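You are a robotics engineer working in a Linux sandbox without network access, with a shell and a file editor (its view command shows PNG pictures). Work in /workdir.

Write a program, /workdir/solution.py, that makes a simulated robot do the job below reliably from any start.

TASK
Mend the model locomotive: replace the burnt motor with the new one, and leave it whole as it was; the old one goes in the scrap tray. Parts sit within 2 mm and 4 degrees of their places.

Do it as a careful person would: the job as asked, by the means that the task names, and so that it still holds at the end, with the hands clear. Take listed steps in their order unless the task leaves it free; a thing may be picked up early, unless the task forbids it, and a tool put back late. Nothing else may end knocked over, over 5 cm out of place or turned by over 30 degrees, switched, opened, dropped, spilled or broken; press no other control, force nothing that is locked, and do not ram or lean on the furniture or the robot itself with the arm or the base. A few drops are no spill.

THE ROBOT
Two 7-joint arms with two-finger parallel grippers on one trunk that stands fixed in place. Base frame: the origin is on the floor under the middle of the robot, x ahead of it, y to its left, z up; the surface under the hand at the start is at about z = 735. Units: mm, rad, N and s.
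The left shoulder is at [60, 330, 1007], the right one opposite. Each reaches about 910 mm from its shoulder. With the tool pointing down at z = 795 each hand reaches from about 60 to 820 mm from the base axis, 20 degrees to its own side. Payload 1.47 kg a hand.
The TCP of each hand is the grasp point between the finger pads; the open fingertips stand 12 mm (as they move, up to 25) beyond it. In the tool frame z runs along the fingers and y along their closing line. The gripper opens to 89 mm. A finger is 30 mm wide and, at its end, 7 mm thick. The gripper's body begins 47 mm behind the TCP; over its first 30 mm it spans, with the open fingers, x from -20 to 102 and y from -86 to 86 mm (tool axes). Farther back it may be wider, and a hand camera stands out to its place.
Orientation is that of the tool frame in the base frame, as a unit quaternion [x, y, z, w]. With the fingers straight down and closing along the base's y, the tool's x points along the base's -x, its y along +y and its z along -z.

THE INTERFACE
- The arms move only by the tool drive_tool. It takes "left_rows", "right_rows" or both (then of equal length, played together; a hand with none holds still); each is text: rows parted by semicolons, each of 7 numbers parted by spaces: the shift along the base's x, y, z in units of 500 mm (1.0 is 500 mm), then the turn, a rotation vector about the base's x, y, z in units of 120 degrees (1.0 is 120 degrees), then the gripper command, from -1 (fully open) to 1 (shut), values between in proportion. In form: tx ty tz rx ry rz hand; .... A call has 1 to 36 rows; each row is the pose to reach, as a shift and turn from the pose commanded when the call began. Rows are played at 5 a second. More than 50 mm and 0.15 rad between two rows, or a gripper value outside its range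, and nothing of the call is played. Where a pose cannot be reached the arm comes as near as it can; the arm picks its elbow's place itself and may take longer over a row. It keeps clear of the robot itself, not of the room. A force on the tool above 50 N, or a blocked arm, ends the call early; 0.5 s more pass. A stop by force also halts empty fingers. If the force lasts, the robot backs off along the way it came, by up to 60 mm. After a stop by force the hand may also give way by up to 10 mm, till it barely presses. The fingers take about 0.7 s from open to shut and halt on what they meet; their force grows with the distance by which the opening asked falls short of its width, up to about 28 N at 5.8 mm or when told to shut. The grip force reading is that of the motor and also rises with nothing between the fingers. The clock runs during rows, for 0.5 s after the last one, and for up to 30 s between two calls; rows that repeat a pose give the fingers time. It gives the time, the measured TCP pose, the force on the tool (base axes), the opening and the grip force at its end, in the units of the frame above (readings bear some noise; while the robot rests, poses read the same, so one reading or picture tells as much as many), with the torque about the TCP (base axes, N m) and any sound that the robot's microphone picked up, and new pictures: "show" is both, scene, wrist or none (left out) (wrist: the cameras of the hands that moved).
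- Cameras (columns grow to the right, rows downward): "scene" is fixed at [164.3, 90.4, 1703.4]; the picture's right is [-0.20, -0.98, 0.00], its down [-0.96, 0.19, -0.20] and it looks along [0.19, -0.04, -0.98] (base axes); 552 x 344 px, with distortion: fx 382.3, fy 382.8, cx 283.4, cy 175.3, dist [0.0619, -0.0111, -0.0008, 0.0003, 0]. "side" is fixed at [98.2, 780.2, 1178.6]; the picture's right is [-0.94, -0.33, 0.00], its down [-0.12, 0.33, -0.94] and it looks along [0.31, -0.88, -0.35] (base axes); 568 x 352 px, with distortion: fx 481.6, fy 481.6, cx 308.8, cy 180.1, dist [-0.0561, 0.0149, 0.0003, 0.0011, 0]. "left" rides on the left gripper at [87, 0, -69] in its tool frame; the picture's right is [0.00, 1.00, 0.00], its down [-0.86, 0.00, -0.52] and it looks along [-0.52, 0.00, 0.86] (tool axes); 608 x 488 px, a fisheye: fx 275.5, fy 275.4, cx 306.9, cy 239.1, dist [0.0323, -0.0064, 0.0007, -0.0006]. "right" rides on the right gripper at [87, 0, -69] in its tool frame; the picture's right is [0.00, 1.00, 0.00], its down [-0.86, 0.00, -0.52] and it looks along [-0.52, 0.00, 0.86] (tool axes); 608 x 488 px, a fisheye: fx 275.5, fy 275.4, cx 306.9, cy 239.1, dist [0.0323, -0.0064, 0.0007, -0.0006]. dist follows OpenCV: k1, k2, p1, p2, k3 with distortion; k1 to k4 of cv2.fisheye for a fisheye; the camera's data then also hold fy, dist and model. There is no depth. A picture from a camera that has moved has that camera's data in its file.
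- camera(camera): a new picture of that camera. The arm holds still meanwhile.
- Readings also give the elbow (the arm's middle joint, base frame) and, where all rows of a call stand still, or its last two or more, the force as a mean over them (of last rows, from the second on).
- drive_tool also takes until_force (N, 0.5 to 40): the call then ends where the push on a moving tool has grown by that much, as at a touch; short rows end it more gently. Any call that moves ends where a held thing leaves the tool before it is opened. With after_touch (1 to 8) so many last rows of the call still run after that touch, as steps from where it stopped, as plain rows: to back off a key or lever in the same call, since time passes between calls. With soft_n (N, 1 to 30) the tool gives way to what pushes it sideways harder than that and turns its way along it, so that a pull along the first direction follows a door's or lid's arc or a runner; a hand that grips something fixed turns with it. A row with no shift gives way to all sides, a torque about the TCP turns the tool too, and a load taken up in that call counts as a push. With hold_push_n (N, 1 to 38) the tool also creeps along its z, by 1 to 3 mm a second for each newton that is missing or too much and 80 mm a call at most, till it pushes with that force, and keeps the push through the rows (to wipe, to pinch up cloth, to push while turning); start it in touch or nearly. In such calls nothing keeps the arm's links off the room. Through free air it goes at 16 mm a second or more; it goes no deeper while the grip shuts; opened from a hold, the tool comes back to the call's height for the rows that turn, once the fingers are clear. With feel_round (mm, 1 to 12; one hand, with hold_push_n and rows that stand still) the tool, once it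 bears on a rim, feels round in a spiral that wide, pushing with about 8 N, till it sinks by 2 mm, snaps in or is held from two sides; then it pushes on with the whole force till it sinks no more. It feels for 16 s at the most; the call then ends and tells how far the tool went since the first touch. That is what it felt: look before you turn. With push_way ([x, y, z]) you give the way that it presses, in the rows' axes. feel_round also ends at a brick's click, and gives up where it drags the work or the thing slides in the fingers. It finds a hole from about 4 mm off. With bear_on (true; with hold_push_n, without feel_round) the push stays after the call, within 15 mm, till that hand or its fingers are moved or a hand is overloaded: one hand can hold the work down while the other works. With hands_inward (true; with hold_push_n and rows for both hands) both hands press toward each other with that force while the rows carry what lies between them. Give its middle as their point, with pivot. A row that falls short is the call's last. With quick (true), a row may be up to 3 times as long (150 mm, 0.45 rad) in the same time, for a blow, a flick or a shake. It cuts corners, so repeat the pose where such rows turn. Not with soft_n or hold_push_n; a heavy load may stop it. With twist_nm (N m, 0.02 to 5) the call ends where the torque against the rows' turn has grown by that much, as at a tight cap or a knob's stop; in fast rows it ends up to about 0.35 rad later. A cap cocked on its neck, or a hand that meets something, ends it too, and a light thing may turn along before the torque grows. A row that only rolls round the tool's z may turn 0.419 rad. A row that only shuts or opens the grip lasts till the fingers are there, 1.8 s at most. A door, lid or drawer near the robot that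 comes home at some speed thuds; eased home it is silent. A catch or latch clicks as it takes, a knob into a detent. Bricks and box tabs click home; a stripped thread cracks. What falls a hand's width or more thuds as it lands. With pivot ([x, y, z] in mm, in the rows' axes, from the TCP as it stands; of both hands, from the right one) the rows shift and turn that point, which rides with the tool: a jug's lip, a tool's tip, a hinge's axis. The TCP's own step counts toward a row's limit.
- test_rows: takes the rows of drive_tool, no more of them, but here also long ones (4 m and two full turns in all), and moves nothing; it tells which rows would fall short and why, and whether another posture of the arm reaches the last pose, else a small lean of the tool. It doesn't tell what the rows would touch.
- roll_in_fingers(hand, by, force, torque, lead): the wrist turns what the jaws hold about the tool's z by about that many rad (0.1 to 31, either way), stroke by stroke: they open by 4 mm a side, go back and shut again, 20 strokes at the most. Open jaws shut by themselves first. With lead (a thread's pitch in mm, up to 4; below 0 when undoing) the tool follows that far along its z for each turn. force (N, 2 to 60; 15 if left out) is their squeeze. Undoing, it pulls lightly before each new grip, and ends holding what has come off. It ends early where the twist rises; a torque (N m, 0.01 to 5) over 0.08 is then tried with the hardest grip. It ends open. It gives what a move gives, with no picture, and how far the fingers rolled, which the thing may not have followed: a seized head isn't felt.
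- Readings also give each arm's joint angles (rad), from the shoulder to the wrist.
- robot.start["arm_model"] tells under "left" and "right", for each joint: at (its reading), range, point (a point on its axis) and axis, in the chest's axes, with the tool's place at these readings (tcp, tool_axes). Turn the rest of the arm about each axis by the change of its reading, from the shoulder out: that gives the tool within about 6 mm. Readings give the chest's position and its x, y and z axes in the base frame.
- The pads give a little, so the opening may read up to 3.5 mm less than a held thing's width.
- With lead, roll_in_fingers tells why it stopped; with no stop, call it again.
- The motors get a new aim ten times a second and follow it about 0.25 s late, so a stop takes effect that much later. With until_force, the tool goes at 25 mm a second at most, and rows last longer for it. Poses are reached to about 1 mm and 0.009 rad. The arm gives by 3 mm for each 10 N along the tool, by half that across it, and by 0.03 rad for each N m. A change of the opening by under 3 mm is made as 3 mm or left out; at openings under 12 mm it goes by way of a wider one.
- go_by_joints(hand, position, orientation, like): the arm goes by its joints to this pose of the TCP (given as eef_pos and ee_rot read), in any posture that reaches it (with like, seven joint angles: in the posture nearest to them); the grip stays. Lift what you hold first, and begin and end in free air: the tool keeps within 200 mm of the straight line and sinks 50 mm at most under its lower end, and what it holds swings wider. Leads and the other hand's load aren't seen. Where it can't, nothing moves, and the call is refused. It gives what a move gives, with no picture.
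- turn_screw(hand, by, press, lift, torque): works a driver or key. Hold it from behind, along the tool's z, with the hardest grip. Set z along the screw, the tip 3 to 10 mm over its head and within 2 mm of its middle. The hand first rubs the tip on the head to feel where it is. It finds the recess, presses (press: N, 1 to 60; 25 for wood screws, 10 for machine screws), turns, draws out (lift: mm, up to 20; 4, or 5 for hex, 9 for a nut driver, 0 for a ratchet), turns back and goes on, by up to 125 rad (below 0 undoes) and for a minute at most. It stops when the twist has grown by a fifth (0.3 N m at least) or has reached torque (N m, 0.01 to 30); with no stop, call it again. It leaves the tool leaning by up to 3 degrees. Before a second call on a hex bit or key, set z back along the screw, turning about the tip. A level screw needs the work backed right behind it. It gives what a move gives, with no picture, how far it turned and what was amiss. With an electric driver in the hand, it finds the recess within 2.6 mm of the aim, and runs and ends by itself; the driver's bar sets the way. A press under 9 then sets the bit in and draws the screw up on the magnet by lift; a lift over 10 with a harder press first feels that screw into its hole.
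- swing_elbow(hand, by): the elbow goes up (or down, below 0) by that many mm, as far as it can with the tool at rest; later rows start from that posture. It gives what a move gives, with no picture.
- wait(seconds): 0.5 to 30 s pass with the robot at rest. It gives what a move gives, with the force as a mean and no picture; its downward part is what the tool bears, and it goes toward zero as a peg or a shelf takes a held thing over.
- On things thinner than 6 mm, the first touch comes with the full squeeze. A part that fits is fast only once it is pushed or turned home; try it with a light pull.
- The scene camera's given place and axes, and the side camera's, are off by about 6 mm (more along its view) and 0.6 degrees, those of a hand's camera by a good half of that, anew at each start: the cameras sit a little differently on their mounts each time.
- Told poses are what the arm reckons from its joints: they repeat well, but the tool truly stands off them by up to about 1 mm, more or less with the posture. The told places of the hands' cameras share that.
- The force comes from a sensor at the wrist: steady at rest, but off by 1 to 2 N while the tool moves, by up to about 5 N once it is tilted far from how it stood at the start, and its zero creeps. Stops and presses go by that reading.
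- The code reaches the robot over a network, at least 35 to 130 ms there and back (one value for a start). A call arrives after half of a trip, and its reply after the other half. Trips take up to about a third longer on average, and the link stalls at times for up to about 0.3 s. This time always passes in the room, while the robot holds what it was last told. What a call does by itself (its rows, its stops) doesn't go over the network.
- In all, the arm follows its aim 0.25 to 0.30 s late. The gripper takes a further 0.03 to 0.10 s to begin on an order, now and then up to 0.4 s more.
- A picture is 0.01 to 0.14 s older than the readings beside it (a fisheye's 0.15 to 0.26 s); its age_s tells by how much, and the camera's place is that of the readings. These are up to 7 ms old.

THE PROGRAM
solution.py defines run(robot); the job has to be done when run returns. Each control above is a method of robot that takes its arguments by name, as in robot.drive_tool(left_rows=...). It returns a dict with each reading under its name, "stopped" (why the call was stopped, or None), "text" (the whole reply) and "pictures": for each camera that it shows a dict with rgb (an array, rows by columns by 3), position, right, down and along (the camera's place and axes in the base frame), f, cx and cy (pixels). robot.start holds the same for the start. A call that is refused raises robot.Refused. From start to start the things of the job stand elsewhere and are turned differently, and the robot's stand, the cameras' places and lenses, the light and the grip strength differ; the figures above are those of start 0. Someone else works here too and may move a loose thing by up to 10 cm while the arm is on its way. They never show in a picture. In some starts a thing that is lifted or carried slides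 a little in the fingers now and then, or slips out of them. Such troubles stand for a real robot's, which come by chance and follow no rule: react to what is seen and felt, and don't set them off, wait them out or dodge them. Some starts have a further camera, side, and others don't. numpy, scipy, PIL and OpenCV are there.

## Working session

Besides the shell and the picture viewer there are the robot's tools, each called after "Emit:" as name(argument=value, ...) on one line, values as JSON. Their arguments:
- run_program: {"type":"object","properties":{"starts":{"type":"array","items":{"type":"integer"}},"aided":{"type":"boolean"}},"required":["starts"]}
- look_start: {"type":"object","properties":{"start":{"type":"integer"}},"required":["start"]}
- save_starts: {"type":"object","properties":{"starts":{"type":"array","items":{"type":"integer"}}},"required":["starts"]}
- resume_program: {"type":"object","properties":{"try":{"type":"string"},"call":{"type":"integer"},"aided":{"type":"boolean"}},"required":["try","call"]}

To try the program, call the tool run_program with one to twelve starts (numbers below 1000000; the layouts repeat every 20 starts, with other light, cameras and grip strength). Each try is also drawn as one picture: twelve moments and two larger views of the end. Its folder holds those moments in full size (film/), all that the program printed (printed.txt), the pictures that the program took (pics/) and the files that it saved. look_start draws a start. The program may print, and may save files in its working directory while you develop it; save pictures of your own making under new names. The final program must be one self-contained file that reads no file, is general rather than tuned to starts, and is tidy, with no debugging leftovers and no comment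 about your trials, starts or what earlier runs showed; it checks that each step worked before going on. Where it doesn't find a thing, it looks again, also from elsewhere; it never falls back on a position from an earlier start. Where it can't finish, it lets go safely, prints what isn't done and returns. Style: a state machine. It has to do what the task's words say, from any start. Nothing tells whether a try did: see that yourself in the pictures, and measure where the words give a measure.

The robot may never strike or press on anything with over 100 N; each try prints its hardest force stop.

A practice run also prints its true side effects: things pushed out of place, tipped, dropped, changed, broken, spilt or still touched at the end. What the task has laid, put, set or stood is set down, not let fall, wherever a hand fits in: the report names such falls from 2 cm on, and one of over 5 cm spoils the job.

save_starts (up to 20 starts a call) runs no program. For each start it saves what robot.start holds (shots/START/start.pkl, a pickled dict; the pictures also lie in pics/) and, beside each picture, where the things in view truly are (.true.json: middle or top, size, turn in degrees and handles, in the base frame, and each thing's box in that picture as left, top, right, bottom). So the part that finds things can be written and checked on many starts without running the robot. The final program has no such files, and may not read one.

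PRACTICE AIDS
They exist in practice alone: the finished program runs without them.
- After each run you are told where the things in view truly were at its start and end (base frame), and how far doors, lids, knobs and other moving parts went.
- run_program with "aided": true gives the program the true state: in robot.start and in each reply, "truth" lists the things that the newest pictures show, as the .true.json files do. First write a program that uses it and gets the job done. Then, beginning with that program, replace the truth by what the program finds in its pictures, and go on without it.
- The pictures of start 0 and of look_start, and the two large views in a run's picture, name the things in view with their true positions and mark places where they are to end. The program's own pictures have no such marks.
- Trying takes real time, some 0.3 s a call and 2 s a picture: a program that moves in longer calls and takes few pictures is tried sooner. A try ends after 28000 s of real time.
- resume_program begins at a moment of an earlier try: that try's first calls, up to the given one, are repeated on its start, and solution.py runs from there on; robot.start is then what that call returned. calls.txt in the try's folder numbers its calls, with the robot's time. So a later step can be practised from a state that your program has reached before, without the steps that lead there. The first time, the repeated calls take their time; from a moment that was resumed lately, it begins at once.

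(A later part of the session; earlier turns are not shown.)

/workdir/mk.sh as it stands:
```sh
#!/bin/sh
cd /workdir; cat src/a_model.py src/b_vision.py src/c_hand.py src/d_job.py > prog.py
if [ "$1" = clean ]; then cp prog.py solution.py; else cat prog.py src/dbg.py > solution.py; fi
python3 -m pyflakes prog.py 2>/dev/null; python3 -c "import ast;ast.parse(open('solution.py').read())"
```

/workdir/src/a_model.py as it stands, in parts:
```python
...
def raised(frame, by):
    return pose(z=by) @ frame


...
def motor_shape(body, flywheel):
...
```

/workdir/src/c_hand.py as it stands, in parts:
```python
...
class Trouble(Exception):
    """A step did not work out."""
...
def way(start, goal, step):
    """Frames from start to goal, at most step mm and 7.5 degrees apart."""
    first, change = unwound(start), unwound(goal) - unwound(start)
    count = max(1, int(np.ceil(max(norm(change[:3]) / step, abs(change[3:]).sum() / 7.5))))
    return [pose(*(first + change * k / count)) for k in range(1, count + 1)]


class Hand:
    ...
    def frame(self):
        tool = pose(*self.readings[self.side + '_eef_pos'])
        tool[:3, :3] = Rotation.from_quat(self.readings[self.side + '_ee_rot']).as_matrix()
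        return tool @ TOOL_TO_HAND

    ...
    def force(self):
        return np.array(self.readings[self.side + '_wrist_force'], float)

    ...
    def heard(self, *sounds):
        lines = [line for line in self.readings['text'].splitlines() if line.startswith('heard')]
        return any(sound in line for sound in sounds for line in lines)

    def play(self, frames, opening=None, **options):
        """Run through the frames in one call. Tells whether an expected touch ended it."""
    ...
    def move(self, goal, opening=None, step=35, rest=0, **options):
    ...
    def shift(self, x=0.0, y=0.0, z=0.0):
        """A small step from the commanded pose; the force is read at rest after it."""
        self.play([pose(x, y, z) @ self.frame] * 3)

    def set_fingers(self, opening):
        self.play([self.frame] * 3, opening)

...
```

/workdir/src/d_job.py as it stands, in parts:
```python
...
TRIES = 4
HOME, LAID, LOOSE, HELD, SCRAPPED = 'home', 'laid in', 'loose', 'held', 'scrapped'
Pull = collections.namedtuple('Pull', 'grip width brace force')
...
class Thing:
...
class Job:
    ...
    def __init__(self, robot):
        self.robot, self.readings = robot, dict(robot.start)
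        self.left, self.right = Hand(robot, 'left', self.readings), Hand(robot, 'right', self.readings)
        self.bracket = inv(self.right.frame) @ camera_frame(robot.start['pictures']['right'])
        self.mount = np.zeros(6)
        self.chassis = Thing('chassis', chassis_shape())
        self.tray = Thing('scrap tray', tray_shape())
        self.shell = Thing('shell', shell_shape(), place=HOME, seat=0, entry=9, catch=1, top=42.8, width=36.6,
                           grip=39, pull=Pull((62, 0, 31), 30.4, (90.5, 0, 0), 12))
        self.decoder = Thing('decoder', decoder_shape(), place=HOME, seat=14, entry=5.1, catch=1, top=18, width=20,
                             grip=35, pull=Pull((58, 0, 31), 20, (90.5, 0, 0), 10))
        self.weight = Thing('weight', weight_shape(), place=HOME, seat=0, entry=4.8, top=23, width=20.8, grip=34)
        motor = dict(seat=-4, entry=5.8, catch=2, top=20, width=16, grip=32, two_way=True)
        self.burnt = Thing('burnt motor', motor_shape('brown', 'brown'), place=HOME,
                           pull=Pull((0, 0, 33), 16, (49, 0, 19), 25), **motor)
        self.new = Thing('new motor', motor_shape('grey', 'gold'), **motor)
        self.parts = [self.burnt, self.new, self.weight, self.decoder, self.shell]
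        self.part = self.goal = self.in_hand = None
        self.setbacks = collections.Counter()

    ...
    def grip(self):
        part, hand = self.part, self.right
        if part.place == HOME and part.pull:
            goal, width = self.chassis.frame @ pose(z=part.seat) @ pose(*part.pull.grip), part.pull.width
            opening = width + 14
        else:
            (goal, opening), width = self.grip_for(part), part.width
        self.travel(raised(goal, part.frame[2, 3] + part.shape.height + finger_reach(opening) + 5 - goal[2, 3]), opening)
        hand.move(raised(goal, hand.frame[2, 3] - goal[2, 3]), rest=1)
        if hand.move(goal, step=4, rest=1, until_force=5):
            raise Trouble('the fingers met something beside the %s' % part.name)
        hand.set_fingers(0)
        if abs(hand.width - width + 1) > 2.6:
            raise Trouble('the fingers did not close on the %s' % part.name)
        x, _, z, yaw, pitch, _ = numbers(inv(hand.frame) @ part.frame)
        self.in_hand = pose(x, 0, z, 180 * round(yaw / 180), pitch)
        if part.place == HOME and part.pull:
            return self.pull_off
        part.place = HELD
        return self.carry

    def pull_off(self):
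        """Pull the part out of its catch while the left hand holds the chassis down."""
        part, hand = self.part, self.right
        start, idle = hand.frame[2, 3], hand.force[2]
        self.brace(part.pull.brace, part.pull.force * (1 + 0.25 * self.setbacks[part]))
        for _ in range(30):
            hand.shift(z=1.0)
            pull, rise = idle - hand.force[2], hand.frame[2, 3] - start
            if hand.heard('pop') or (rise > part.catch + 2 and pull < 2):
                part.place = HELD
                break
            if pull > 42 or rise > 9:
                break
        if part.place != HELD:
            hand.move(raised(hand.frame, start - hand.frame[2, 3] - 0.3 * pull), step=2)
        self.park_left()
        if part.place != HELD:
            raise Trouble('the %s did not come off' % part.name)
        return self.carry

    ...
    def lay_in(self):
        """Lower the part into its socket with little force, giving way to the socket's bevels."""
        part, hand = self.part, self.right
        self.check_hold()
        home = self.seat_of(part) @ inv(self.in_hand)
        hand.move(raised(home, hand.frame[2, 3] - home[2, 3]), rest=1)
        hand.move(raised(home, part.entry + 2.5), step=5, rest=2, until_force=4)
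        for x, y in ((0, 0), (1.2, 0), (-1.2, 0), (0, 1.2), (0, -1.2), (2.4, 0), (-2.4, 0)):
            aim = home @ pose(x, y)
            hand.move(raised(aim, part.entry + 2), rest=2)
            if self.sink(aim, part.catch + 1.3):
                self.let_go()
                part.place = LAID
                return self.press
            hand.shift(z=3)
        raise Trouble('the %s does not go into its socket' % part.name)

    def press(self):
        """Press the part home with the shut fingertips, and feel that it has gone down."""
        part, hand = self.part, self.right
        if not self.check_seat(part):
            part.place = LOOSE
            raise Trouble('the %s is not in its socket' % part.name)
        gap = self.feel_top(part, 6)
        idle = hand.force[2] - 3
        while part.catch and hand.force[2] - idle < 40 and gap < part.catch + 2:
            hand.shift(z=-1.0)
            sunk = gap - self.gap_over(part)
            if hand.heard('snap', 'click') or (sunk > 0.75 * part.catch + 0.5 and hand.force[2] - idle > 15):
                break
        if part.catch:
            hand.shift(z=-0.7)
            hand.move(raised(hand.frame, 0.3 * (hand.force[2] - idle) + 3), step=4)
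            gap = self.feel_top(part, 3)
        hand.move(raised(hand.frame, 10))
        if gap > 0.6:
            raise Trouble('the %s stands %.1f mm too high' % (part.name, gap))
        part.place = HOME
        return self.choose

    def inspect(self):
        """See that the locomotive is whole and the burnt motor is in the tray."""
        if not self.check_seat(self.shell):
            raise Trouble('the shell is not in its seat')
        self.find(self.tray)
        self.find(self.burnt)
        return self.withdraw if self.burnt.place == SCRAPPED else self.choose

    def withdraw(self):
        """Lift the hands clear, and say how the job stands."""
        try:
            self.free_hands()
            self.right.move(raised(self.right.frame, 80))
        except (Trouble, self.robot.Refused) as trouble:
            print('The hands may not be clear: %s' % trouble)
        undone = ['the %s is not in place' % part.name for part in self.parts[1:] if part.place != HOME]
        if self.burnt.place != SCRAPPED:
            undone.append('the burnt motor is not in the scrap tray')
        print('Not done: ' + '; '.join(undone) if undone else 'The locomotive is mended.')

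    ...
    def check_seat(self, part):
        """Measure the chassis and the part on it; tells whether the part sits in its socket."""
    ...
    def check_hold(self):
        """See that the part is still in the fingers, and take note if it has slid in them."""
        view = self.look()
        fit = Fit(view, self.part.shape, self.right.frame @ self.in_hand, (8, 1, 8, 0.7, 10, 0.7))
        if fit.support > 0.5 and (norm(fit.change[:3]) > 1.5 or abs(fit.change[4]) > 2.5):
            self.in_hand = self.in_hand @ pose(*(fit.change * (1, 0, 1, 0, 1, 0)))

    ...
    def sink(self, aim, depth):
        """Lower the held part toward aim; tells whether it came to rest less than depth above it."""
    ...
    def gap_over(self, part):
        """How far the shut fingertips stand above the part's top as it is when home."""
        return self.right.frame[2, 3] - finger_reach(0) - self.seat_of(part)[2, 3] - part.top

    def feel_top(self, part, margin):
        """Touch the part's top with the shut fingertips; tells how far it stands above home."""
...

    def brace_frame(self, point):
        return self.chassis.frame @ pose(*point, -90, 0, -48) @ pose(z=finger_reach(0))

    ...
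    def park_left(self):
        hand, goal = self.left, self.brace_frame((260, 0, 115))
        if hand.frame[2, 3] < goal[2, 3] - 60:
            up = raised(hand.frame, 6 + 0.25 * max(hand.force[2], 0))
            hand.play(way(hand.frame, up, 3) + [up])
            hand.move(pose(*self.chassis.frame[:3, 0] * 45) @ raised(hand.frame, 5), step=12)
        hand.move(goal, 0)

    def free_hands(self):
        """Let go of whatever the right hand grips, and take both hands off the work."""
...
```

```bash
cd /workdir; python3 - <<'EOF'
import re
p='src/d_job.py'; s=open(p).read()
old=s[s.index("    def press(self):"):s.index("    def inspect(self):")]
new='''    def press(self):
        """Press the part home with the shut fingertips, and feel that it has gone down."""
        part, hand = self.part, self.right
        if not self.check_seat(part):
            raise Trouble('the %s is not in its socket' % part.name)
        gap = self.feel_top(part, 6)
        for least in (14, 40):
            if part.catch and gap < part.catch + 2.2 and (least < 40 or gap > 0.5):
                self.push_home(part, least)
                gap = self.feel_top(part, 3)
        hand.move(raised(hand.frame, 10))
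        if gap > 0.6:
            raise Trouble('the %s stands %.1f mm too high' % (part.name, gap))
        part.place = HOME
        return self.choose

'''
s=s.replace(old,new)
s=s.replace('''    def brace_frame(self, point):''','''    def push_home(self, part, least):
        """Push on until the part snaps in or, if it is of the silent kind, bears that force at home."""
        hand = self.right
        idle = hand.force[2] - 3
        for _ in range(40):
            hand.shift(z=-1.0)
            push = hand.force[2] - idle
            if hand.heard('snap', 'click') or push > 41 or (part.two_way and push > least and self.gap_over(part) < 0.4):
                break
        hand.shift(z=-0.7)
        hand.unload(idle)

    def brace_frame(self, point):''')
s=s.replace("if part.place == HOME and part.pull:\n            goal","if part.place in (HOME, LAID) and part.pull:\n            goal")
s=s.replace("""        if part.place == HOME and part.pull:
            return self.pull_off""","""        if part.place in (HOME, LAID) and part.pull:
            return self.pull_off""")
s=s.replace("""        motor = dict(seat=-4, entry=5.8, catch=2, top=20, width=16, grip=32, two_way=True)
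        self.burnt = Thing('burnt motor', motor_shape('brown', 'brown'), place=HOME,
                           pull=Pull((0, 0, 33), 16, (49, 0, 19), 25), **motor)
""","""        motor = dict(seat=-4, entry=5.8, catch=2, top=20, width=16, grip=32, two_way=True,
                     pull=Pull((0, 0, 33), 16, (49, 0, 19), 25))
        self.burnt = Thing('burnt motor', motor_shape('brown', 'brown'), place=HOME, **motor)
""")
s=s.replace("""            hand.move(raised(hand.frame, start - hand.frame[2, 3] - 0.3 * pull), step=2)
""","""            hand.unload(idle)
""")
s=s.replace("""            up = raised(hand.frame, 6 + 0.25 * max(hand.force[2], 0))
            hand.play(way(hand.frame, up, 3) + [up])
""","""            up = raised(hand.frame, 6 + 0.25 * max(hand.force[2], 0))
            hand.play(way(hand.frame, up, 3) + [up])
""")
s=s.replace("""        self.free_hands()
        return self.withdraw if self.setbacks[part] > TRIES else self.locate
""","""        if part.place == LAID:
            self.goal = LOOSE
        self.free_hands()
        return self.withdraw if self.setbacks[part] > TRIES else self.locate
""")
open(p,'w').write(s)
p='src/c_hand.py'; s=open(p).read()
s=s.replace('''    def set_fingers(self, opening):''','''    def unload(self, idle):
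        """Give way to a vertical push or pull until the force reads as it does when idle."""
        for _ in range(8):
            push = self.force[2] - idle
            if abs(push) < 1.5:
                break
            self.play(way(self.frame, raised(self.frame, 0.35 * push + np.sign(push)), 3) * 1 + [raised(self.frame, 0.35 * push + np.sign(push))] * 2)

    def set_fingers(self, opening):''')
s=s.replace('''            self.play(way(self.frame, raised(self.frame, 0.35 * push + np.sign(push)), 3) * 1 + [raised(self.frame, 0.35 * push + np.sign(push))] * 2)
''','''            eased = raised(self.frame, 0.35 * push + 0.5 * np.sign(push))
            self.play(way(self.frame, eased, 3) + [eased] * 2)
''')
open(p,'w').write(s)
EOF
./mk.sh
```

```text
(no output)
```

Emit:
run_program(starts=[0,1], aided=true)

```text
start 0: the program ran to its end; ended at 473 s after 330 calls; force stops 0; side effects: none; picture: runs/017_start0/film.png
truly, at the start (base frame, mm): new motor middle [389.0, -29.0, 754.0], turned -175.0 degrees; locomotive shell middle [450.0, 15.0, 790.0], turned -90.0 degrees; scrap tray top [335.0, 180.0, 748.0], turned -90.0 degrees; scrap tray middle [335.0, 180.0, 756.0], turned -90.0 degrees; locomotive chassis middle [450.0, 15.0, 770.0], turned -90.0 degrees; blue lead middle [540.0, 421.0, 737.0]; locomotive leaflet middle [667.0, 15.0, 877.0], turned -90.0 degrees; cream project board middle [510.0, 15.0, 749.0], turned -90.0 degrees; yellow lead middle [625.0, 421.0, 737.0]; blue plug middle [520.0, 574.0, 741.0], turned 180.0 degrees; blue plug middle [560.0, 574.0, 741.0], turned -180.0 degrees; yellow plug middle [605.0, 574.0, 741.0], turned -180.0 degrees; yellow plug middle [645.0, 574.0, 741.0], turned 180.0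 degrees
truly, at the end (base frame, mm): new motor middle [451.0, 16.0, 775.0], turned 90.0 degrees; locomotive shell middle [451.0, 15.0, 790.0], turned -90.0 degrees; burnt motor middle [335.0, 180.0, 758.0], turned -90.0 degrees; scrap tray top [335.0, 180.0, 748.0], turned -90.0 degrees; scrap tray middle [335.0, 180.0, 756.0], turned -90.0 degrees; blue lead middle [540.0, 421.0, 737.0]; locomotive chassis middle [451.0, 15.0, 770.0], turned -90.0 degrees; yellow lead middle [625.0, 421.0, 737.0]; cream project board middle [510.0, 15.0, 749.0], turned -90.0 degrees; blue plug middle [520.0, 574.0, 741.0], turned 180.0 degrees; blue plug middle [560.0, 574.0, 741.0], turned -180.0 degrees; locomotive leaflet middle [667.0, 15.0, 877.0], turned -90.0 degrees; yellow plug middle [605.0, 574.0, 741.0], turned -180.0 degrees; yellow plug middle [645.0, 574.0, 741.0], turned 180.0 degrees
The locomotive is mended.

start 1: the program ran to its end; ended at 536 s after 378 calls; force stops 0; side effects: none; picture: runs/017_start1/film.png
truly, at the start (base frame, mm): new motor middle [343.0, -204.0, 754.0], turned -172.0 degrees; locomotive shell middle [400.0, -35.0, 790.0], turned -90.0 degrees; scrap tray top [295.0, -42.0, 748.0], turned 119.0 degrees; locomotive leaflet middle [617.0, -35.0, 877.0], turned -90.0 degrees; locomotive chassis middle [400.0, -35.0, 770.0], turned -90.0 degrees; cream project board middle [460.0, -35.0, 749.0], turned -90.0 degrees; scrap tray middle [295.0, -42.0, 756.0], turned 119.0 degrees; blue lead middle [490.0, 371.0, 737.0]; yellow lead middle [575.0, 371.0, 737.0]
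truly, at the end (base frame, mm): new motor middle [402.0, -35.0, 775.0], turned 90.0 degrees; locomotive shell middle [402.0, -35.0, 790.0], turned -90.0 degrees; burnt motor middle [296.0, -43.0, 758.0], turned -61.0 degrees; scrap tray top [296.0, -42.0, 748.0], turned 119.0 degrees; scrap tray middle [296.0, -42.0, 756.0], turned 119.0 degrees; locomotive chassis middle [402.0, -35.0, 770.0], turned -90.0 degrees; blue lead middle [490.0, 371.0, 737.0]; cream project board middle [461.0, -35.0, 749.0], turned -90.0 degrees; yellow lead middle [575.0, 371.0, 737.0]; locomotive leaflet middle [617.0, -35.0, 877.0], turned -90.0 degrees; blue plug middle [470.0, 525.0, 741.0], turned -180.0 degrees; blue plug middle [510.0, 525.0, 741.0], turned -180.0 degrees; yellow plug middle [555.0, 525.0, 741.0], turned -180.0 degrees; yellow plug middle [595.0, 525.0, 741.0], turned -180.0 degrees
The locomotive is mended.
```

View /workdir/runs/017_start0/film.png

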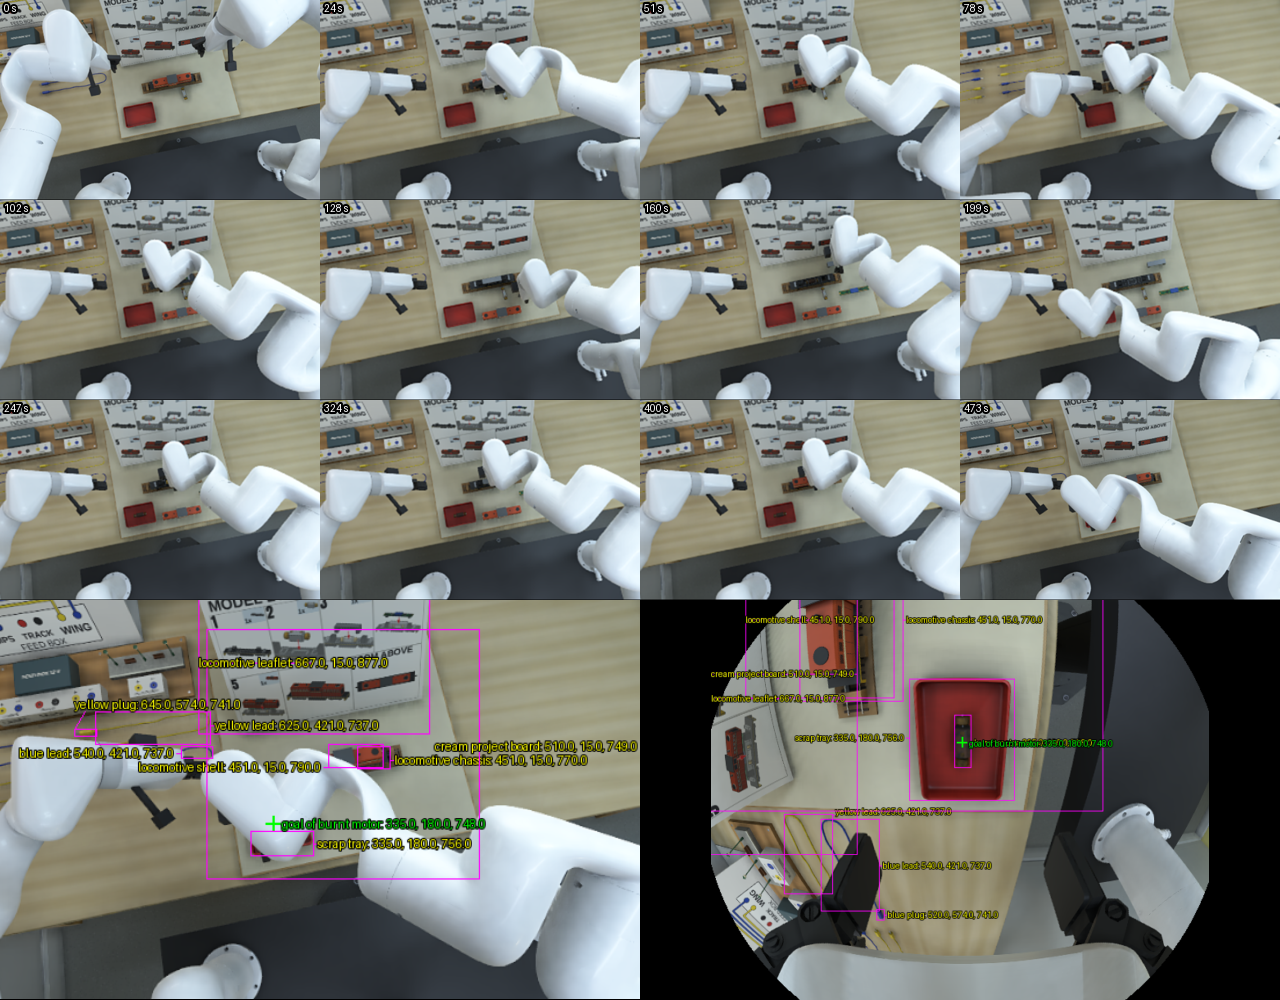

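```bash
cd /workdir; cp prog.py prog_v1.py; for r in 017_start0 017_start1; do grep -E "STATE|TROUBLE|heard" runs/$r/log.txt | sed 's/ mount *$//; s/  */ /g; s/\[ /[/g' | awk '/STATE/{printf "%s:%s ", $2, $NF; next} {print ""; print}' | cut -c1-420; echo; echo; done; ls runs/017_start0 | head -70 | tr '\n' ' '
```

```text
find_locomotive:t=0.0 measure_locomotive:t=4.2 survey:0.2] choose:t=46.2 locate:t=46.2 grip:t=50.6 pull_off:t=57.6 
 43 r n3 [450.9 77.5 810.2 -269. -0.2 -0.2] e [1.5 -0.9 8.7 0.6 -0.2 -0.2] F [1.2 0.7 1. ] T [-0.22, -0.08, 0.2] w 30.3 L10.9 heard: pop
carry:t=80.0 set_down:t=85.2 choose:t=96.4 locate:t=96.4 grip:t=101.1 pull_off:t=106.5 
 70 r n3 [450.3 73.1 816.2 -269.8 0. 0. ] e [-0.2 0.3 0.9 0. 0.1 0.1] F [0. 0.1 -0.1] T [0.0, 0.0, 0.0] w 20.1 L11.0 heard: pop
carry:t=120.6 set_down:t=125.1 choose:t=135.5 locate:t=135.5 grip:t=140.9 carry:t=146.7 set_down:t=151.0 choose:t=161.2 locate:t=161.2 grip:t=165.6 pull_off:t=171.6 carry:t=195.0 set_down:t=203.4 choose:t=214.1 locate:t=214.1 grip:t=219.8 carry:t=225.7 lay_in:t=230.9 press:t=248.2 choose:t=282.0 locate:t=282.0 grip:t=286.3 carry:t=292.1 lay_in:t=295.4 press:t=315.8 choose:t=326.0 locate:t=326.0 grip:t=330.8 carry:t=3
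 255 r n3 [450.2 14.7 825.3 -269.9 0.1 -0.2] e [-0.2 -0.1 0.1 0. 0.1 0.1] F [-2.7 -1.2 6.9] T [-0.12, 0.02, 0.02] w 0.0 L0.3 heard: snap
choose:t=379.6 locate:t=379.6 grip:t=383.9 carry:t=390.2 lay_in:t=393.8 press:t=421.2 
 312 r n3 [454.8 15.6 835.9 -270.2 -0.5 -0.5] e [0. -1.1 0.1 0. 0. 0. ] F [-3.6 -3.8 25.6] T [-0.33, 0.08, 0.02] w 0.0 L0.1 heard: snap
choose:t=459.3 inspect:t=459.3 withdraw:t=469.8 


find_locomotive:t=0.0 measure_locomotive:t=4.2 survey:] choose:t=47.0 locate:t=47.0 grip:t=51.4 pull_off:t=57.8 
 45 r n3 [398.7 25.9 808.3 -269.7 -0.2 0.3] e [-0.5 0.7 6.1 0.3 -0.5 -0. ] F [0.7 0. -0.3] T [-0.01, 0.02, 0.06] w 30.2 L10.3 heard: pop
carry:t=82.5 set_down:t=89.0 choose:t=100.1 locate:t=100.1 grip:t=105.4 pull_off:t=111.2 
 71 r n3 [401.3 22.6 816.3 -269.7 -0. 0.2] e [0. 0. 1.7 0.2 0. 0. ] F [0.5 0.1 -0.5] T [0.0, 0.06, 0.0] w 20.2 L9.9 heard: pop
carry:t=124.8 set_down:t=129.4 choose:t=139.9 locate:t=139.9 grip:t=144.3 carry:t=150.1 set_down:t=154.3 choose:t=165.1 locate:t=165.1 grip:t=169.8 pull_off:t=175.5 carry:t=198.8 set_down:t=205.7 choose:t=216.1 locate:t=216.1 grip:t=220.3 carry:t=226.1 lay_in:t=231.8 press:t=249.2 choose:t=281.4 locate:t=281.4 grip:t=285.7 carry:t=291.6 lay_in:t=294.8 press:t=350.7 choose:t=360.9 locate:t=360.9 grip:t=364.7 carry:t=3
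 283 r n3 [402.9 -34.6 825.5 -269.5 0.2 -0.2] e [0.5 -0.5 0.2 -0. 0. 0. ] F [-2.3 -1.5 7. ] T [0.08, 0.06, 0.03] w 0.0 L0.5 heard: snap
choose:t=446.8 locate:t=446.8 grip:t=451.7 carry:t=458.5 lay_in:t=462.6 press:t=489.0 
 360 r n3 [403.7 -34.1 836. -270.1 -0.2 0. ] e [-0.3 -0.1 0.3 0. 0. -0. ] F [-4. -4.3 23.1] T [-0.08, 0.11, 0.04] w 0.0 L0.8 heard: snap
choose:t=522.2 inspect:t=522.2 withdraw:t=532.4 


calls.txt film film.png log.txt pics printed.txt solution.py v001.pkl v002.pkl v003.pkl v004.pkl v005.pkl v006.pkl v007.pkl v008.pkl v009.pkl v010.pkl v011.pkl v012.pkl v013.pkl v014.pkl v015.pkl v016.pkl v017.pkl v018.pkl v019.pkl v020.pkl v021.pkl v022.pkl v023.pkl v024.pkl v025.pkl v026.pkl v027.pkl v028.pkl v029.pkl v030.pkl v031.pkl v032.pkl v033.pkl v034.pkl v035.pkl v036.pkl v037.pkl 
```

```bash
cd /workdir; cat > seg.sh <<'EOF'
#!/bin/sh
# seg.sh run 'start pattern' nth 'end pattern' : compact segment of a log
cd /workdir; awk -v a="$2" -v n="${3:-1}" -v b="${4:-STATE}" '{ if (f && $0 ~ b) exit; if ($0 ~ a) {c++; if (c==n) f=1}; if (f) print }' runs/$1/log.txt | grep -v TRUTH | sed 's/ mount *$//; s/ e \[[^]]*\]//; s/ T \[[^]]*\]//; s/ L-*[0-9.]*//; s/  */ /g; s/\[ /[/g; s/ \]/]/g; s/stopped in row.*much as/TOUCH/' | cut -c1-${5:-130}
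EOF
chmod +x seg.sh; ./seg.sh 017_start1 'STATE lay_in weight' 1 'STATE choose'; ./seg.sh 017_start0 'STATE lay_in shell' 1 'STATE choose'
```

```text
STATE lay_in weight t=294.8
 197 r n4 [400.5 -36.1 827.5 -270.1 0.2 -0.] F [0.1 -0.2 -1.8] w 20.9 show
 FIT v27 h23 [400.5 -37.5 794.6 89.9 0.6 0.] chg [-1.5 -0. 1.3 0. 0.6 0.] sup 0.79 slack 8 8
 198 r n2 [401.8 -34.2 827.8 -270.2 -0.4 -0.1] F [0.2 -0.1 -1.8] w 20.9 
 199 r n6 [401.8 -35. 808.6 -270.2 -0.4 -0.1] F [-0.1 -0.3 -1.7] w 20.9 until_force
 200 r n3 [401.8 -34.9 808.7 -270.2 -0.4 -0.1] F [-0.1 -0.3 -1.8] w 20.9 
 201 r n3 [401.4 -34.8 807.8 -270.1 -0.9 0.1] F [0.2 -0.2 -1.9] w 20.9 
 202 r n3 [401.5 -35.1 806.8 -270.1 -0.7 0.1] F [0. -0.7 -1.1] w 20.9 
 203 r n3 [401.5 -35.3 806.7 -270.1 -0.9 0.1] F [0. -0.5 -0.8] w 20.9 
 204 r n3 [401.5 -35.2 805.3 -270.1 -0.9 0.1] F [0. -0.1 -1.5] w 20.9 
 205 r n3 [401.4 -35.2 804.8 -270.1 -0.9 0.1] F [-0.1 -0.1 -1.5] w 20.9 
 206 r n3 [401.3 -35.2 803.9 -270.1 -0.9 0.1] F [-0.1 -0.1 -1.5] w 20.9 
 207 r n3 [401.4 -34.8 803.5 -270.1 -0.9 0.1] F [-0.1 -0.2 -1.1] w 20.9 
 208 r n3 [401.4 -34.7 803.4 -270.2 -0.6 0.] F [-0.7 0.1 2.2] w 20.9 
 209 r n3 [401.5 -34.6 803.2 -270.2 -0.5 0.] F [-1.6 -0.2 4.8] w 20.9 
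 210 r n3 [401.6 -34.6 803.2 -270.2 -0.5 0.] F [-1.4 -0.1 4.7] w 20.9 
 211 r n3 [401.6 -34.6 803.2 -270.2 -0.5 0.] F [-1.4 -0.2 4.6] w 20.9 
 212 r n3 [401.4 -34.8 803.3 -270.1 -0.7 -0.1] F [0.9 0. 2.1] w 20.9 
 213 r n3 [401.4 -34.6 803.2 -270.2 -0.6 -0.1] F [0.7 -1.3 4.1] w 20.9 
 214 r n3 [400.2 -34.9 803.7 -270.2 -0.9 0.1] F [0.5 -0.3 -1.9] w 20.9 
 215 r n3 [402.1 -33.1 808. -270.2 -0.4 0.1] F [0. -0.1 -1.9] w 20.9 
 216 r n3 [402. -33.2 807.5 -270.2 -0.4 0.1] F [0. -0.1 -1.8] w 20.9 
 217 r n3 [401.8 -33.3 807. -270.2 -0.4 0.1] F [-0.1 -0.4 -1.] w 20.9 
 218 r n3 [401.7 -33.3 806.7 -270.2 -0.2 0.1] F [-0.9 -0.4 1.6] w 20.9 
 219 r n3 [401.8 -33.3 806.4 -270.2 -0.1 0.1] F [-1.3 -0.5 2.3] w 20.9 
 220 r n3 [401.1 -34.1 804.3 -270.1 -0.4 0.1] F [0.1 -0.1 -1.8] w 20.9 
 221 r n3 [400.9 -33.8 803.7 -270.1 -0.4 0.1] F [0.2 0. -1.9] w 20.9 
 222 r n3 [400.9 -34. 803.2 -270.1 -0.4 0.1] F [0.3 -0.1 -1.9] w 20.9 
 223 r n3 [401.8 -33.7 803. -270.2 -0.2 0.1] F [-1.8 -0.5 1.7] w 20.9 
 224 r n3 [401.8 -33.7 803. -270.2 -0.2 0.1] F [-1.5 -0.2 2.1] w 20.9 
 225 r n3 [401.7 -33.7 802.9 -270.2 -0.2 0.] F [-0.1 0. 3.5] w 20.9 
 226 r n3 [401.7 -33.7 802.9 -270.2 -0.2 0.] F [-0.3 -0.1 3.6] w 20.9 
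 227 r n3 [401.7 -33.7 802.9 -270.2 -0.2 0.] F [-0.3 0. 3.5] w 20.9 
 228 r n3 [401.7 -33.7 802.9 -270.2 -0.2 0.] F [-0.3 -0.1 3.5] w 20.9 
 229 r n3 [400.5 -34.1 803.2 -270.2 -0.4 0.1] F [0.3 -0.3 -2.] w 20.9 
 230 r n3 [401.8 -36. 808.3 -270.2 -0.4 0.1] F [0. 0. -1.9] w 20.9 
 231 r n3 [401.8 -36.1 808. -270.2 -0.4 0.1] F [0. 0. -1.9] w 20.9 
 232 r n3 [401.9 -35.4 807.2 -270.2 -0.4 0.1] F [0.1 0.3 -1.] w 20.9 
 233 r n3 [400.9 -35. 806.5 -270. -0.5 0.] F [0.6 1.6 0.3] w 20.9 
 234 r n3 [401.2 -35.8 805.1 -270.2 -0.4 0.1] F [-0.1 0.2 -2.2] w 20.9 
 235 r n3 [401.2 -35.8 804.9 -270.2 -0.4 0.1] F [0.2 0. -2.] w 20.9 
 236 r n3 [401.8 -35.7 803.2 -270. -0.4 0.2] F [-1.4 -0.2 -2.3] w 20.9 
 237 r n3 [401.7 -35.7 803. -270.2 -0.4 0.1] F [-0.5 0. -1.7] w 20.9 
 238 r n3 [401.7 -35.6 802.7 -270.2 -0.2 0.] F [-0.8 0.1 1.7] w 20.9 
 239 r n3 [401.7 -35.7 802.8 -270.2 -0.3 0.] F [0. 0. -0.3] w 20.9 
 240 r n3 [401.7 -35.7 802.8 -270.2 -0.2 0.1] F [0.1 -0.1 -0.8] w 32.0 
 241 r n3 [401.4 -36. 833.8 -270.1 -0.4 0.1] F [-0.1 -0.2 -0.8] w 32.0 
STATE press weight t=350.7
 242 r n1 [401.2 -23.8 826. -270.1 -0.2 0.1] F [0.2 -0.3 -0.7] w 88.9 
 243 r n4 [401.4 -23.8 826.1 -270.1 -0.2 0.1] F [0.2 -0.2 -0.6] w 88.9 show
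 FIT v28 h23 [401.7 -35.9 769. 90.1 -0. -0.] chg [0. -0.2 0.4 0.3 -0. -0.] sup 1.00 slack 5 1.5
 FIT v28 h19 [401.6 -35.3 768.6 90.1 0. -0.] chg [0.6 -0.1 0. 0.2 0. -0.] sup 0.89 slack 5 0.4
 244 r n6 [401.7 -35.3 830.6 -270. 0.2 0.1] F [0.2 -0.2 -0.7] w 0.0 
 245 r n3 [401.7 -35.2 822.3 -270. 0.2 0.1] F [-0.1 -0.2 -0.4] w 0.0 
 246 r n15 [401.7 -34.9 816.4 -270. 0.2 0.1] F [0. -0.6 -0.2] w 0.0 TOUCH was asked; the commanded pose now lies on the row's line
 247 r n3 [401.7 -34.9 816.4 -270. 0.2 0.1] F [-0.8 -1. 2.] w 0.0 
 248 r n1 [401.5 -35. 825.5 -270. 0.2 0.] F [0.1 -0.6 -0.7] w 0.0 
STATE lay_in shell t=393.8
 271 r n4 [449.3 14.7 846.4 -269.8 0.2 -0.4] F [-0.5 0.4 -0.4] w 36.3 show
 FIT v33 h43 [449.5 14.4 807.7 90.3 0.3 -0.4] chg [0.1 0.1 0.3 0.2 0.1 -0.] sup 0.71 slack 8 8
 272 r n2 [450. 14.8 847.3 -269.7 -0. 0.2] F [-0.4 0.6 -0.7] w 36.3 
 273 r n8 [449.5 13.8 818.2 -269.8 0.1 0.1] F [-0.3 0.7 -0.6] w 36.3 until_force
 274 r n3 [449.9 15. 818.5 -269.8 0.2 0.] F [-0.3 0.7 -0.5] w 36.3 
 275 r n3 [449.9 15. 818.5 -269.8 0.2 0.] F [-0.2 0.4 -0.6] w 36.3 
 276 r n3 [450. 15. 817.3 -269.8 0.2 0.] F [-0.2 0.6 -0.3] w 36.3 
 277 r n3 [450. 14.9 815.9 -269.8 0.1 0.1] F [-0.3 0.7 -0.6] w 36.3 
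 278 r n3 [449.7 14.2 816.2 -269.8 0.2 0.] F [-0.4 0.8 -0.4] w 36.3 
 279 r n3 [450.1 15. 814.9 -269.8 0.2 0.] F [-0.4 0.9 -0.5] w 36.3 
 280 r n3 [449.7 13.8 813.8 -269.8 0.2 0.] F [-0.4 0.4 -0.4] w 36.3 
 281 r n3 [449.8 14.8 813.7 -269.8 0.1 0.1] F [-0.3 0.5 -0.2] w 36.3 
 282 r n3 [449.9 14.4 812.4 -269.8 -0.4 -0.1] F [-0.1 0.1 -0.7] w 36.0 
 283 r n3 [450. 14.5 811.5 -269.8 -0.3 -0.] F [-0.4 0.5 -0.8] w 36.0 
 284 r n3 [450. 14.4 811.5 -269.8 -0.3 -0.] F [-0.2 0.5 -0.6] w 36.0 
 285 r n3 [449.8 14.3 810.3 -269.8 -0.3 -0.] F [-0.2 0.4 -0.5] w 36.0 
 286 r n3 [449.8 14.5 809.3 -269.8 -0.4 -0.1] F [-0.2 0.8 -0.1] w 36.0 
 287 r n3 [449.8 14.5 809.3 -269.8 -0.3 -0.] F [-0.2 0.6 -0.1] w 36.0 
 288 r n3 [450. 14.7 809. -269.8 -0.2 -0.] F [-0.5 0.7 2.4] w 36.0 
 289 r n3 [450. 14.6 809.1 -269.8 -0.2 -0.] F [-0.3 0.6 0.6] w 36.0 
 290 r n3 [450. 14.6 809.2 -269.8 -0.3 -0.] F [-0.4 0.6 -0.3] w 47.1 
 291 r n5 [450.1 14.9 859.5 -269.8 -0.3 -0.2] F [-0.2 0.6 -0.4] w 47.1 
STATE press shell t=421.2
 292 r n1 [449.8 26.5 844.1 -269.8 0.4 0.1] F [-0.2 0.4 -0.3] w 88.8 
 293 r n4 [449.8 26.5 844.1 -269.8 0.4 0.1] F [-0.3 0.5 -0.2] w 88.8 show
 FIT v34 h43 [449.9 14.7 769.5 90.4 0.1 0.] chg [0.3 -0.1 0.9 0.2 0.1 0.] sup 0.73 slack 5 1.5
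 FIT v34 h19 [449.9 14.8 768.6 90.2 -0. 0.] chg [0.4 -0.1 -0. 0.1 -0. 0.] sup 0.89 slack 5 0.4
 294 r n6 [449.5 14.8 849.9 -269.9 -0.2 -0.1] F [-0.4 0.7 -0.2] w 0.0 
 295 r n3 [450.1 14.9 842.2 -269.9 -0.2 -0.1] F [-0.2 0.6 -0.5] w 0.0 
 296 r n15 [450.2 14.7 837.2 -269.9 -0.2 -0.1] F [-0.4 0.8 0.3] w 0.0 TOUCH was asked; the commanded pose now lies on the row's li
 297 r n3 [450.2 14.8 837.1 -269.9 -0.2 -0.1] F [-0.7 0.5 2.2] w 0.0 
 298 r n3 [450.4 14.9 837. -270. -0.2 -0.1] F [-1.3 0.1 4.3] w 0.0 
 299 r n3 [450.4 15. 837. -270. -0.2 -0.1] F [-1.2 0.4 4.1] w 0.0 
 300 r n3 [450.5 14.9 836.9 -270. -0.3 -0.2] F [-1.3 1. 5.7] w 0.0 
 301 r n3 [450.6 14.9 836.9 -270. -0.3 -0.2] F [-2.4 0.6 7.8] w 0.0 
 302 r n3 [450.9 15.1 836.9 -270. -0.3 -0.2] F [-2.9 0. 9.7] w 0.0 
 303 r n3 [450.7 15.2 836.8 -270. -0.3 -0.2] F [-2.8 -0.7 11.3] w 0.0 
 304 r n3 [451.8 15.1 836.8 -270. -0.4 -0.2] F [-3. -1.2 13.5] w 0.0 
 305 r n3 [452. 15.3 836.8 -270. -0.4 -0.2] F [-3.3 -1.8 15.3] w 0.0 
 306 r n3 [451.8 15.4 836.7 -270. -0.4 -0.2] F [-3.4 -2.4 16.9] w 0.0 
 307 r n3 [453.3 15.5 837. -270. -0.4 -0.2] F [-3.3 -2.5 18.7] w 0.0 
 308 r n3 [453. 15.7 837. -270. -0.4 -0.4] F [-3.7 -3.5 20.2] w 0.0 
 309 r n3 [453.4 15.7 837. -270. -0.6 -0.4] F [-3.7 -2.5 21.8] w 0.0 
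 310 r n3 [453.5 15.7 836.9 -270. -0.5 -0.5] F [-3.9 -3. 23.4] w 0.0 
 311 r n3 [453.7 15.6 836.8 -270.2 -0.5 -0.5] F [-3.8 -3.2 25.1] w 0.0 
 312 r n3 [454.8 15.6 835.9 -270.2 -0.5 -0.5] F [-3.6 -3.8 25.6] w 0.0 heard: snap
 313 r n3 [455. 15.7 835.9 -270.1 -0.5 -0.6] F [-3.7 -3.7 26.6] w 0.0 
 314 r n6 [451.2 15.8 835.6 -270.1 -0.3 -0.2] F [-2.3 0.1 9.7] w 0.0 
 315 r n4 [450.6 15.3 835.9 -269.9 -0.3 -0.2] F [1. 1.9 2.2] w 0.0 
 316 r n3 [450. 14.7 836.2 -269.9 -0.2 -0.1] F [-0.3 0.5 -0.2] w 0.0 
 317 r n3 [450.3 14.9 839.5 -269.8 0.3 0.] F [-0.2 0.6 -0.1] w 0.0 
 318 r n9 [450.4 14.8 835.8 -269.8 0.2 0.] F [-0.2 0.9 0.4] w 0.0 TOUCH was asked; the commanded pose now lies on the row's line, 
 319 r n3 [450.4 14.8 835.7 -269.8 0.2 0.] F [-0.9 0.3 2.4] w 0.0 
 320 r n1 [450. 14.8 845.2 -269.8 0.2 0.] F [-0.2 0.6 -0.3] w 0.0 
```

```bash
cd /workdir; python3 - <<'EOF'
p='src/d_job.py'; s=open(p).read()
s=s.replace("if self.sink(aim, part.catch + 1.3):","if self.sink(aim, (part.entry + part.catch) / 2 + 0.3):")
old=s[s.index("    def push_home(self, part, least):"):s.index("    def brace_frame(self, point):")]
new='''    def push_home(self, part, least):
        """Push on until the part snaps in or, if it is of the silent kind, bears that force at home."""
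        hand = self.right
        idle = hand.force - (0, 0, 2.5)
        for _ in range(40):
            hand.bear(idle, -1.0)
            push = hand.force[2] - idle[2]
            if hand.heard('snap', 'click') or push > 41 or (part.two_way and push > least and self.gap_over(part) < 0.4):
                break
        hand.bear(idle, -0.7)
        hand.unload(idle)

'''
s=s.replace(old,new)
s=s.replace("""        start, idle = hand.frame[2, 3], hand.force[2]
""","""        start, idle = hand.frame[2, 3], hand.force
""")
s=s.replace("""            hand.shift(z=1.0)
            pull, rise = idle - hand.force[2], hand.frame[2, 3] - start""","""            hand.bear(idle, 1.0)
            pull, rise = idle[2] - hand.force[2], hand.frame[2, 3] - start""")
s=s.replace("(norm(fit.change[:3]) > 1.5 or","(norm(fit.change[:3]) > 2.5 or")
open(p,'w').write(s)
p='src/c_hand.py'; s=open(p).read()
old=s[s.index("    def unload(self, idle):"):s.index("    def set_fingers")]
new='''    def bear(self, idle, z):
        """A small step up or down that gives way to the sideways force, so that it goes straight."""
        self.shift(*(0.3 * (self.force - idle)[:2]).clip(-1, 1), z)

    def unload(self, idle):
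        """Give way to a push or pull until the force reads as it does when idle."""
        for _ in range(12):
            push = self.force[2] - idle[2]
            if abs(push) < 1.5:
                break
            self.bear(idle, np.clip(0.4 * push, -3.5, 3.5))

'''
s=s.replace(old,new)
open(p,'w').write(s)
EOF
./mk.sh; cat > sm.sh <<'EOF'
#!/bin/sh
# sm.sh run : per-start summary: troubles, stops, sounds other than the expected ones
cd /workdir; for d in $(ls -d runs/$1_start* | sort -V); do echo "== $d $(grep -c '^    [0-9]' $d/log.txt) calls; $(tail -1 $d/printed.txt | cut -c1-100)"; grep -nE "TROUBLE|stopped|heard|left the|slip" $d/log.txt | grep -v "changed by as much\|heard: pop$\|heard: snap$" | sed 's/ e \[[^]]*\]//; s/ T \[[^]]*\]//; s/  */ /g; s/\[ /[/g' | cut -c1-${2:-200} | head -${3:-8}; done
EOF
chmod +x sm.sh
```

```text
(no output)
```

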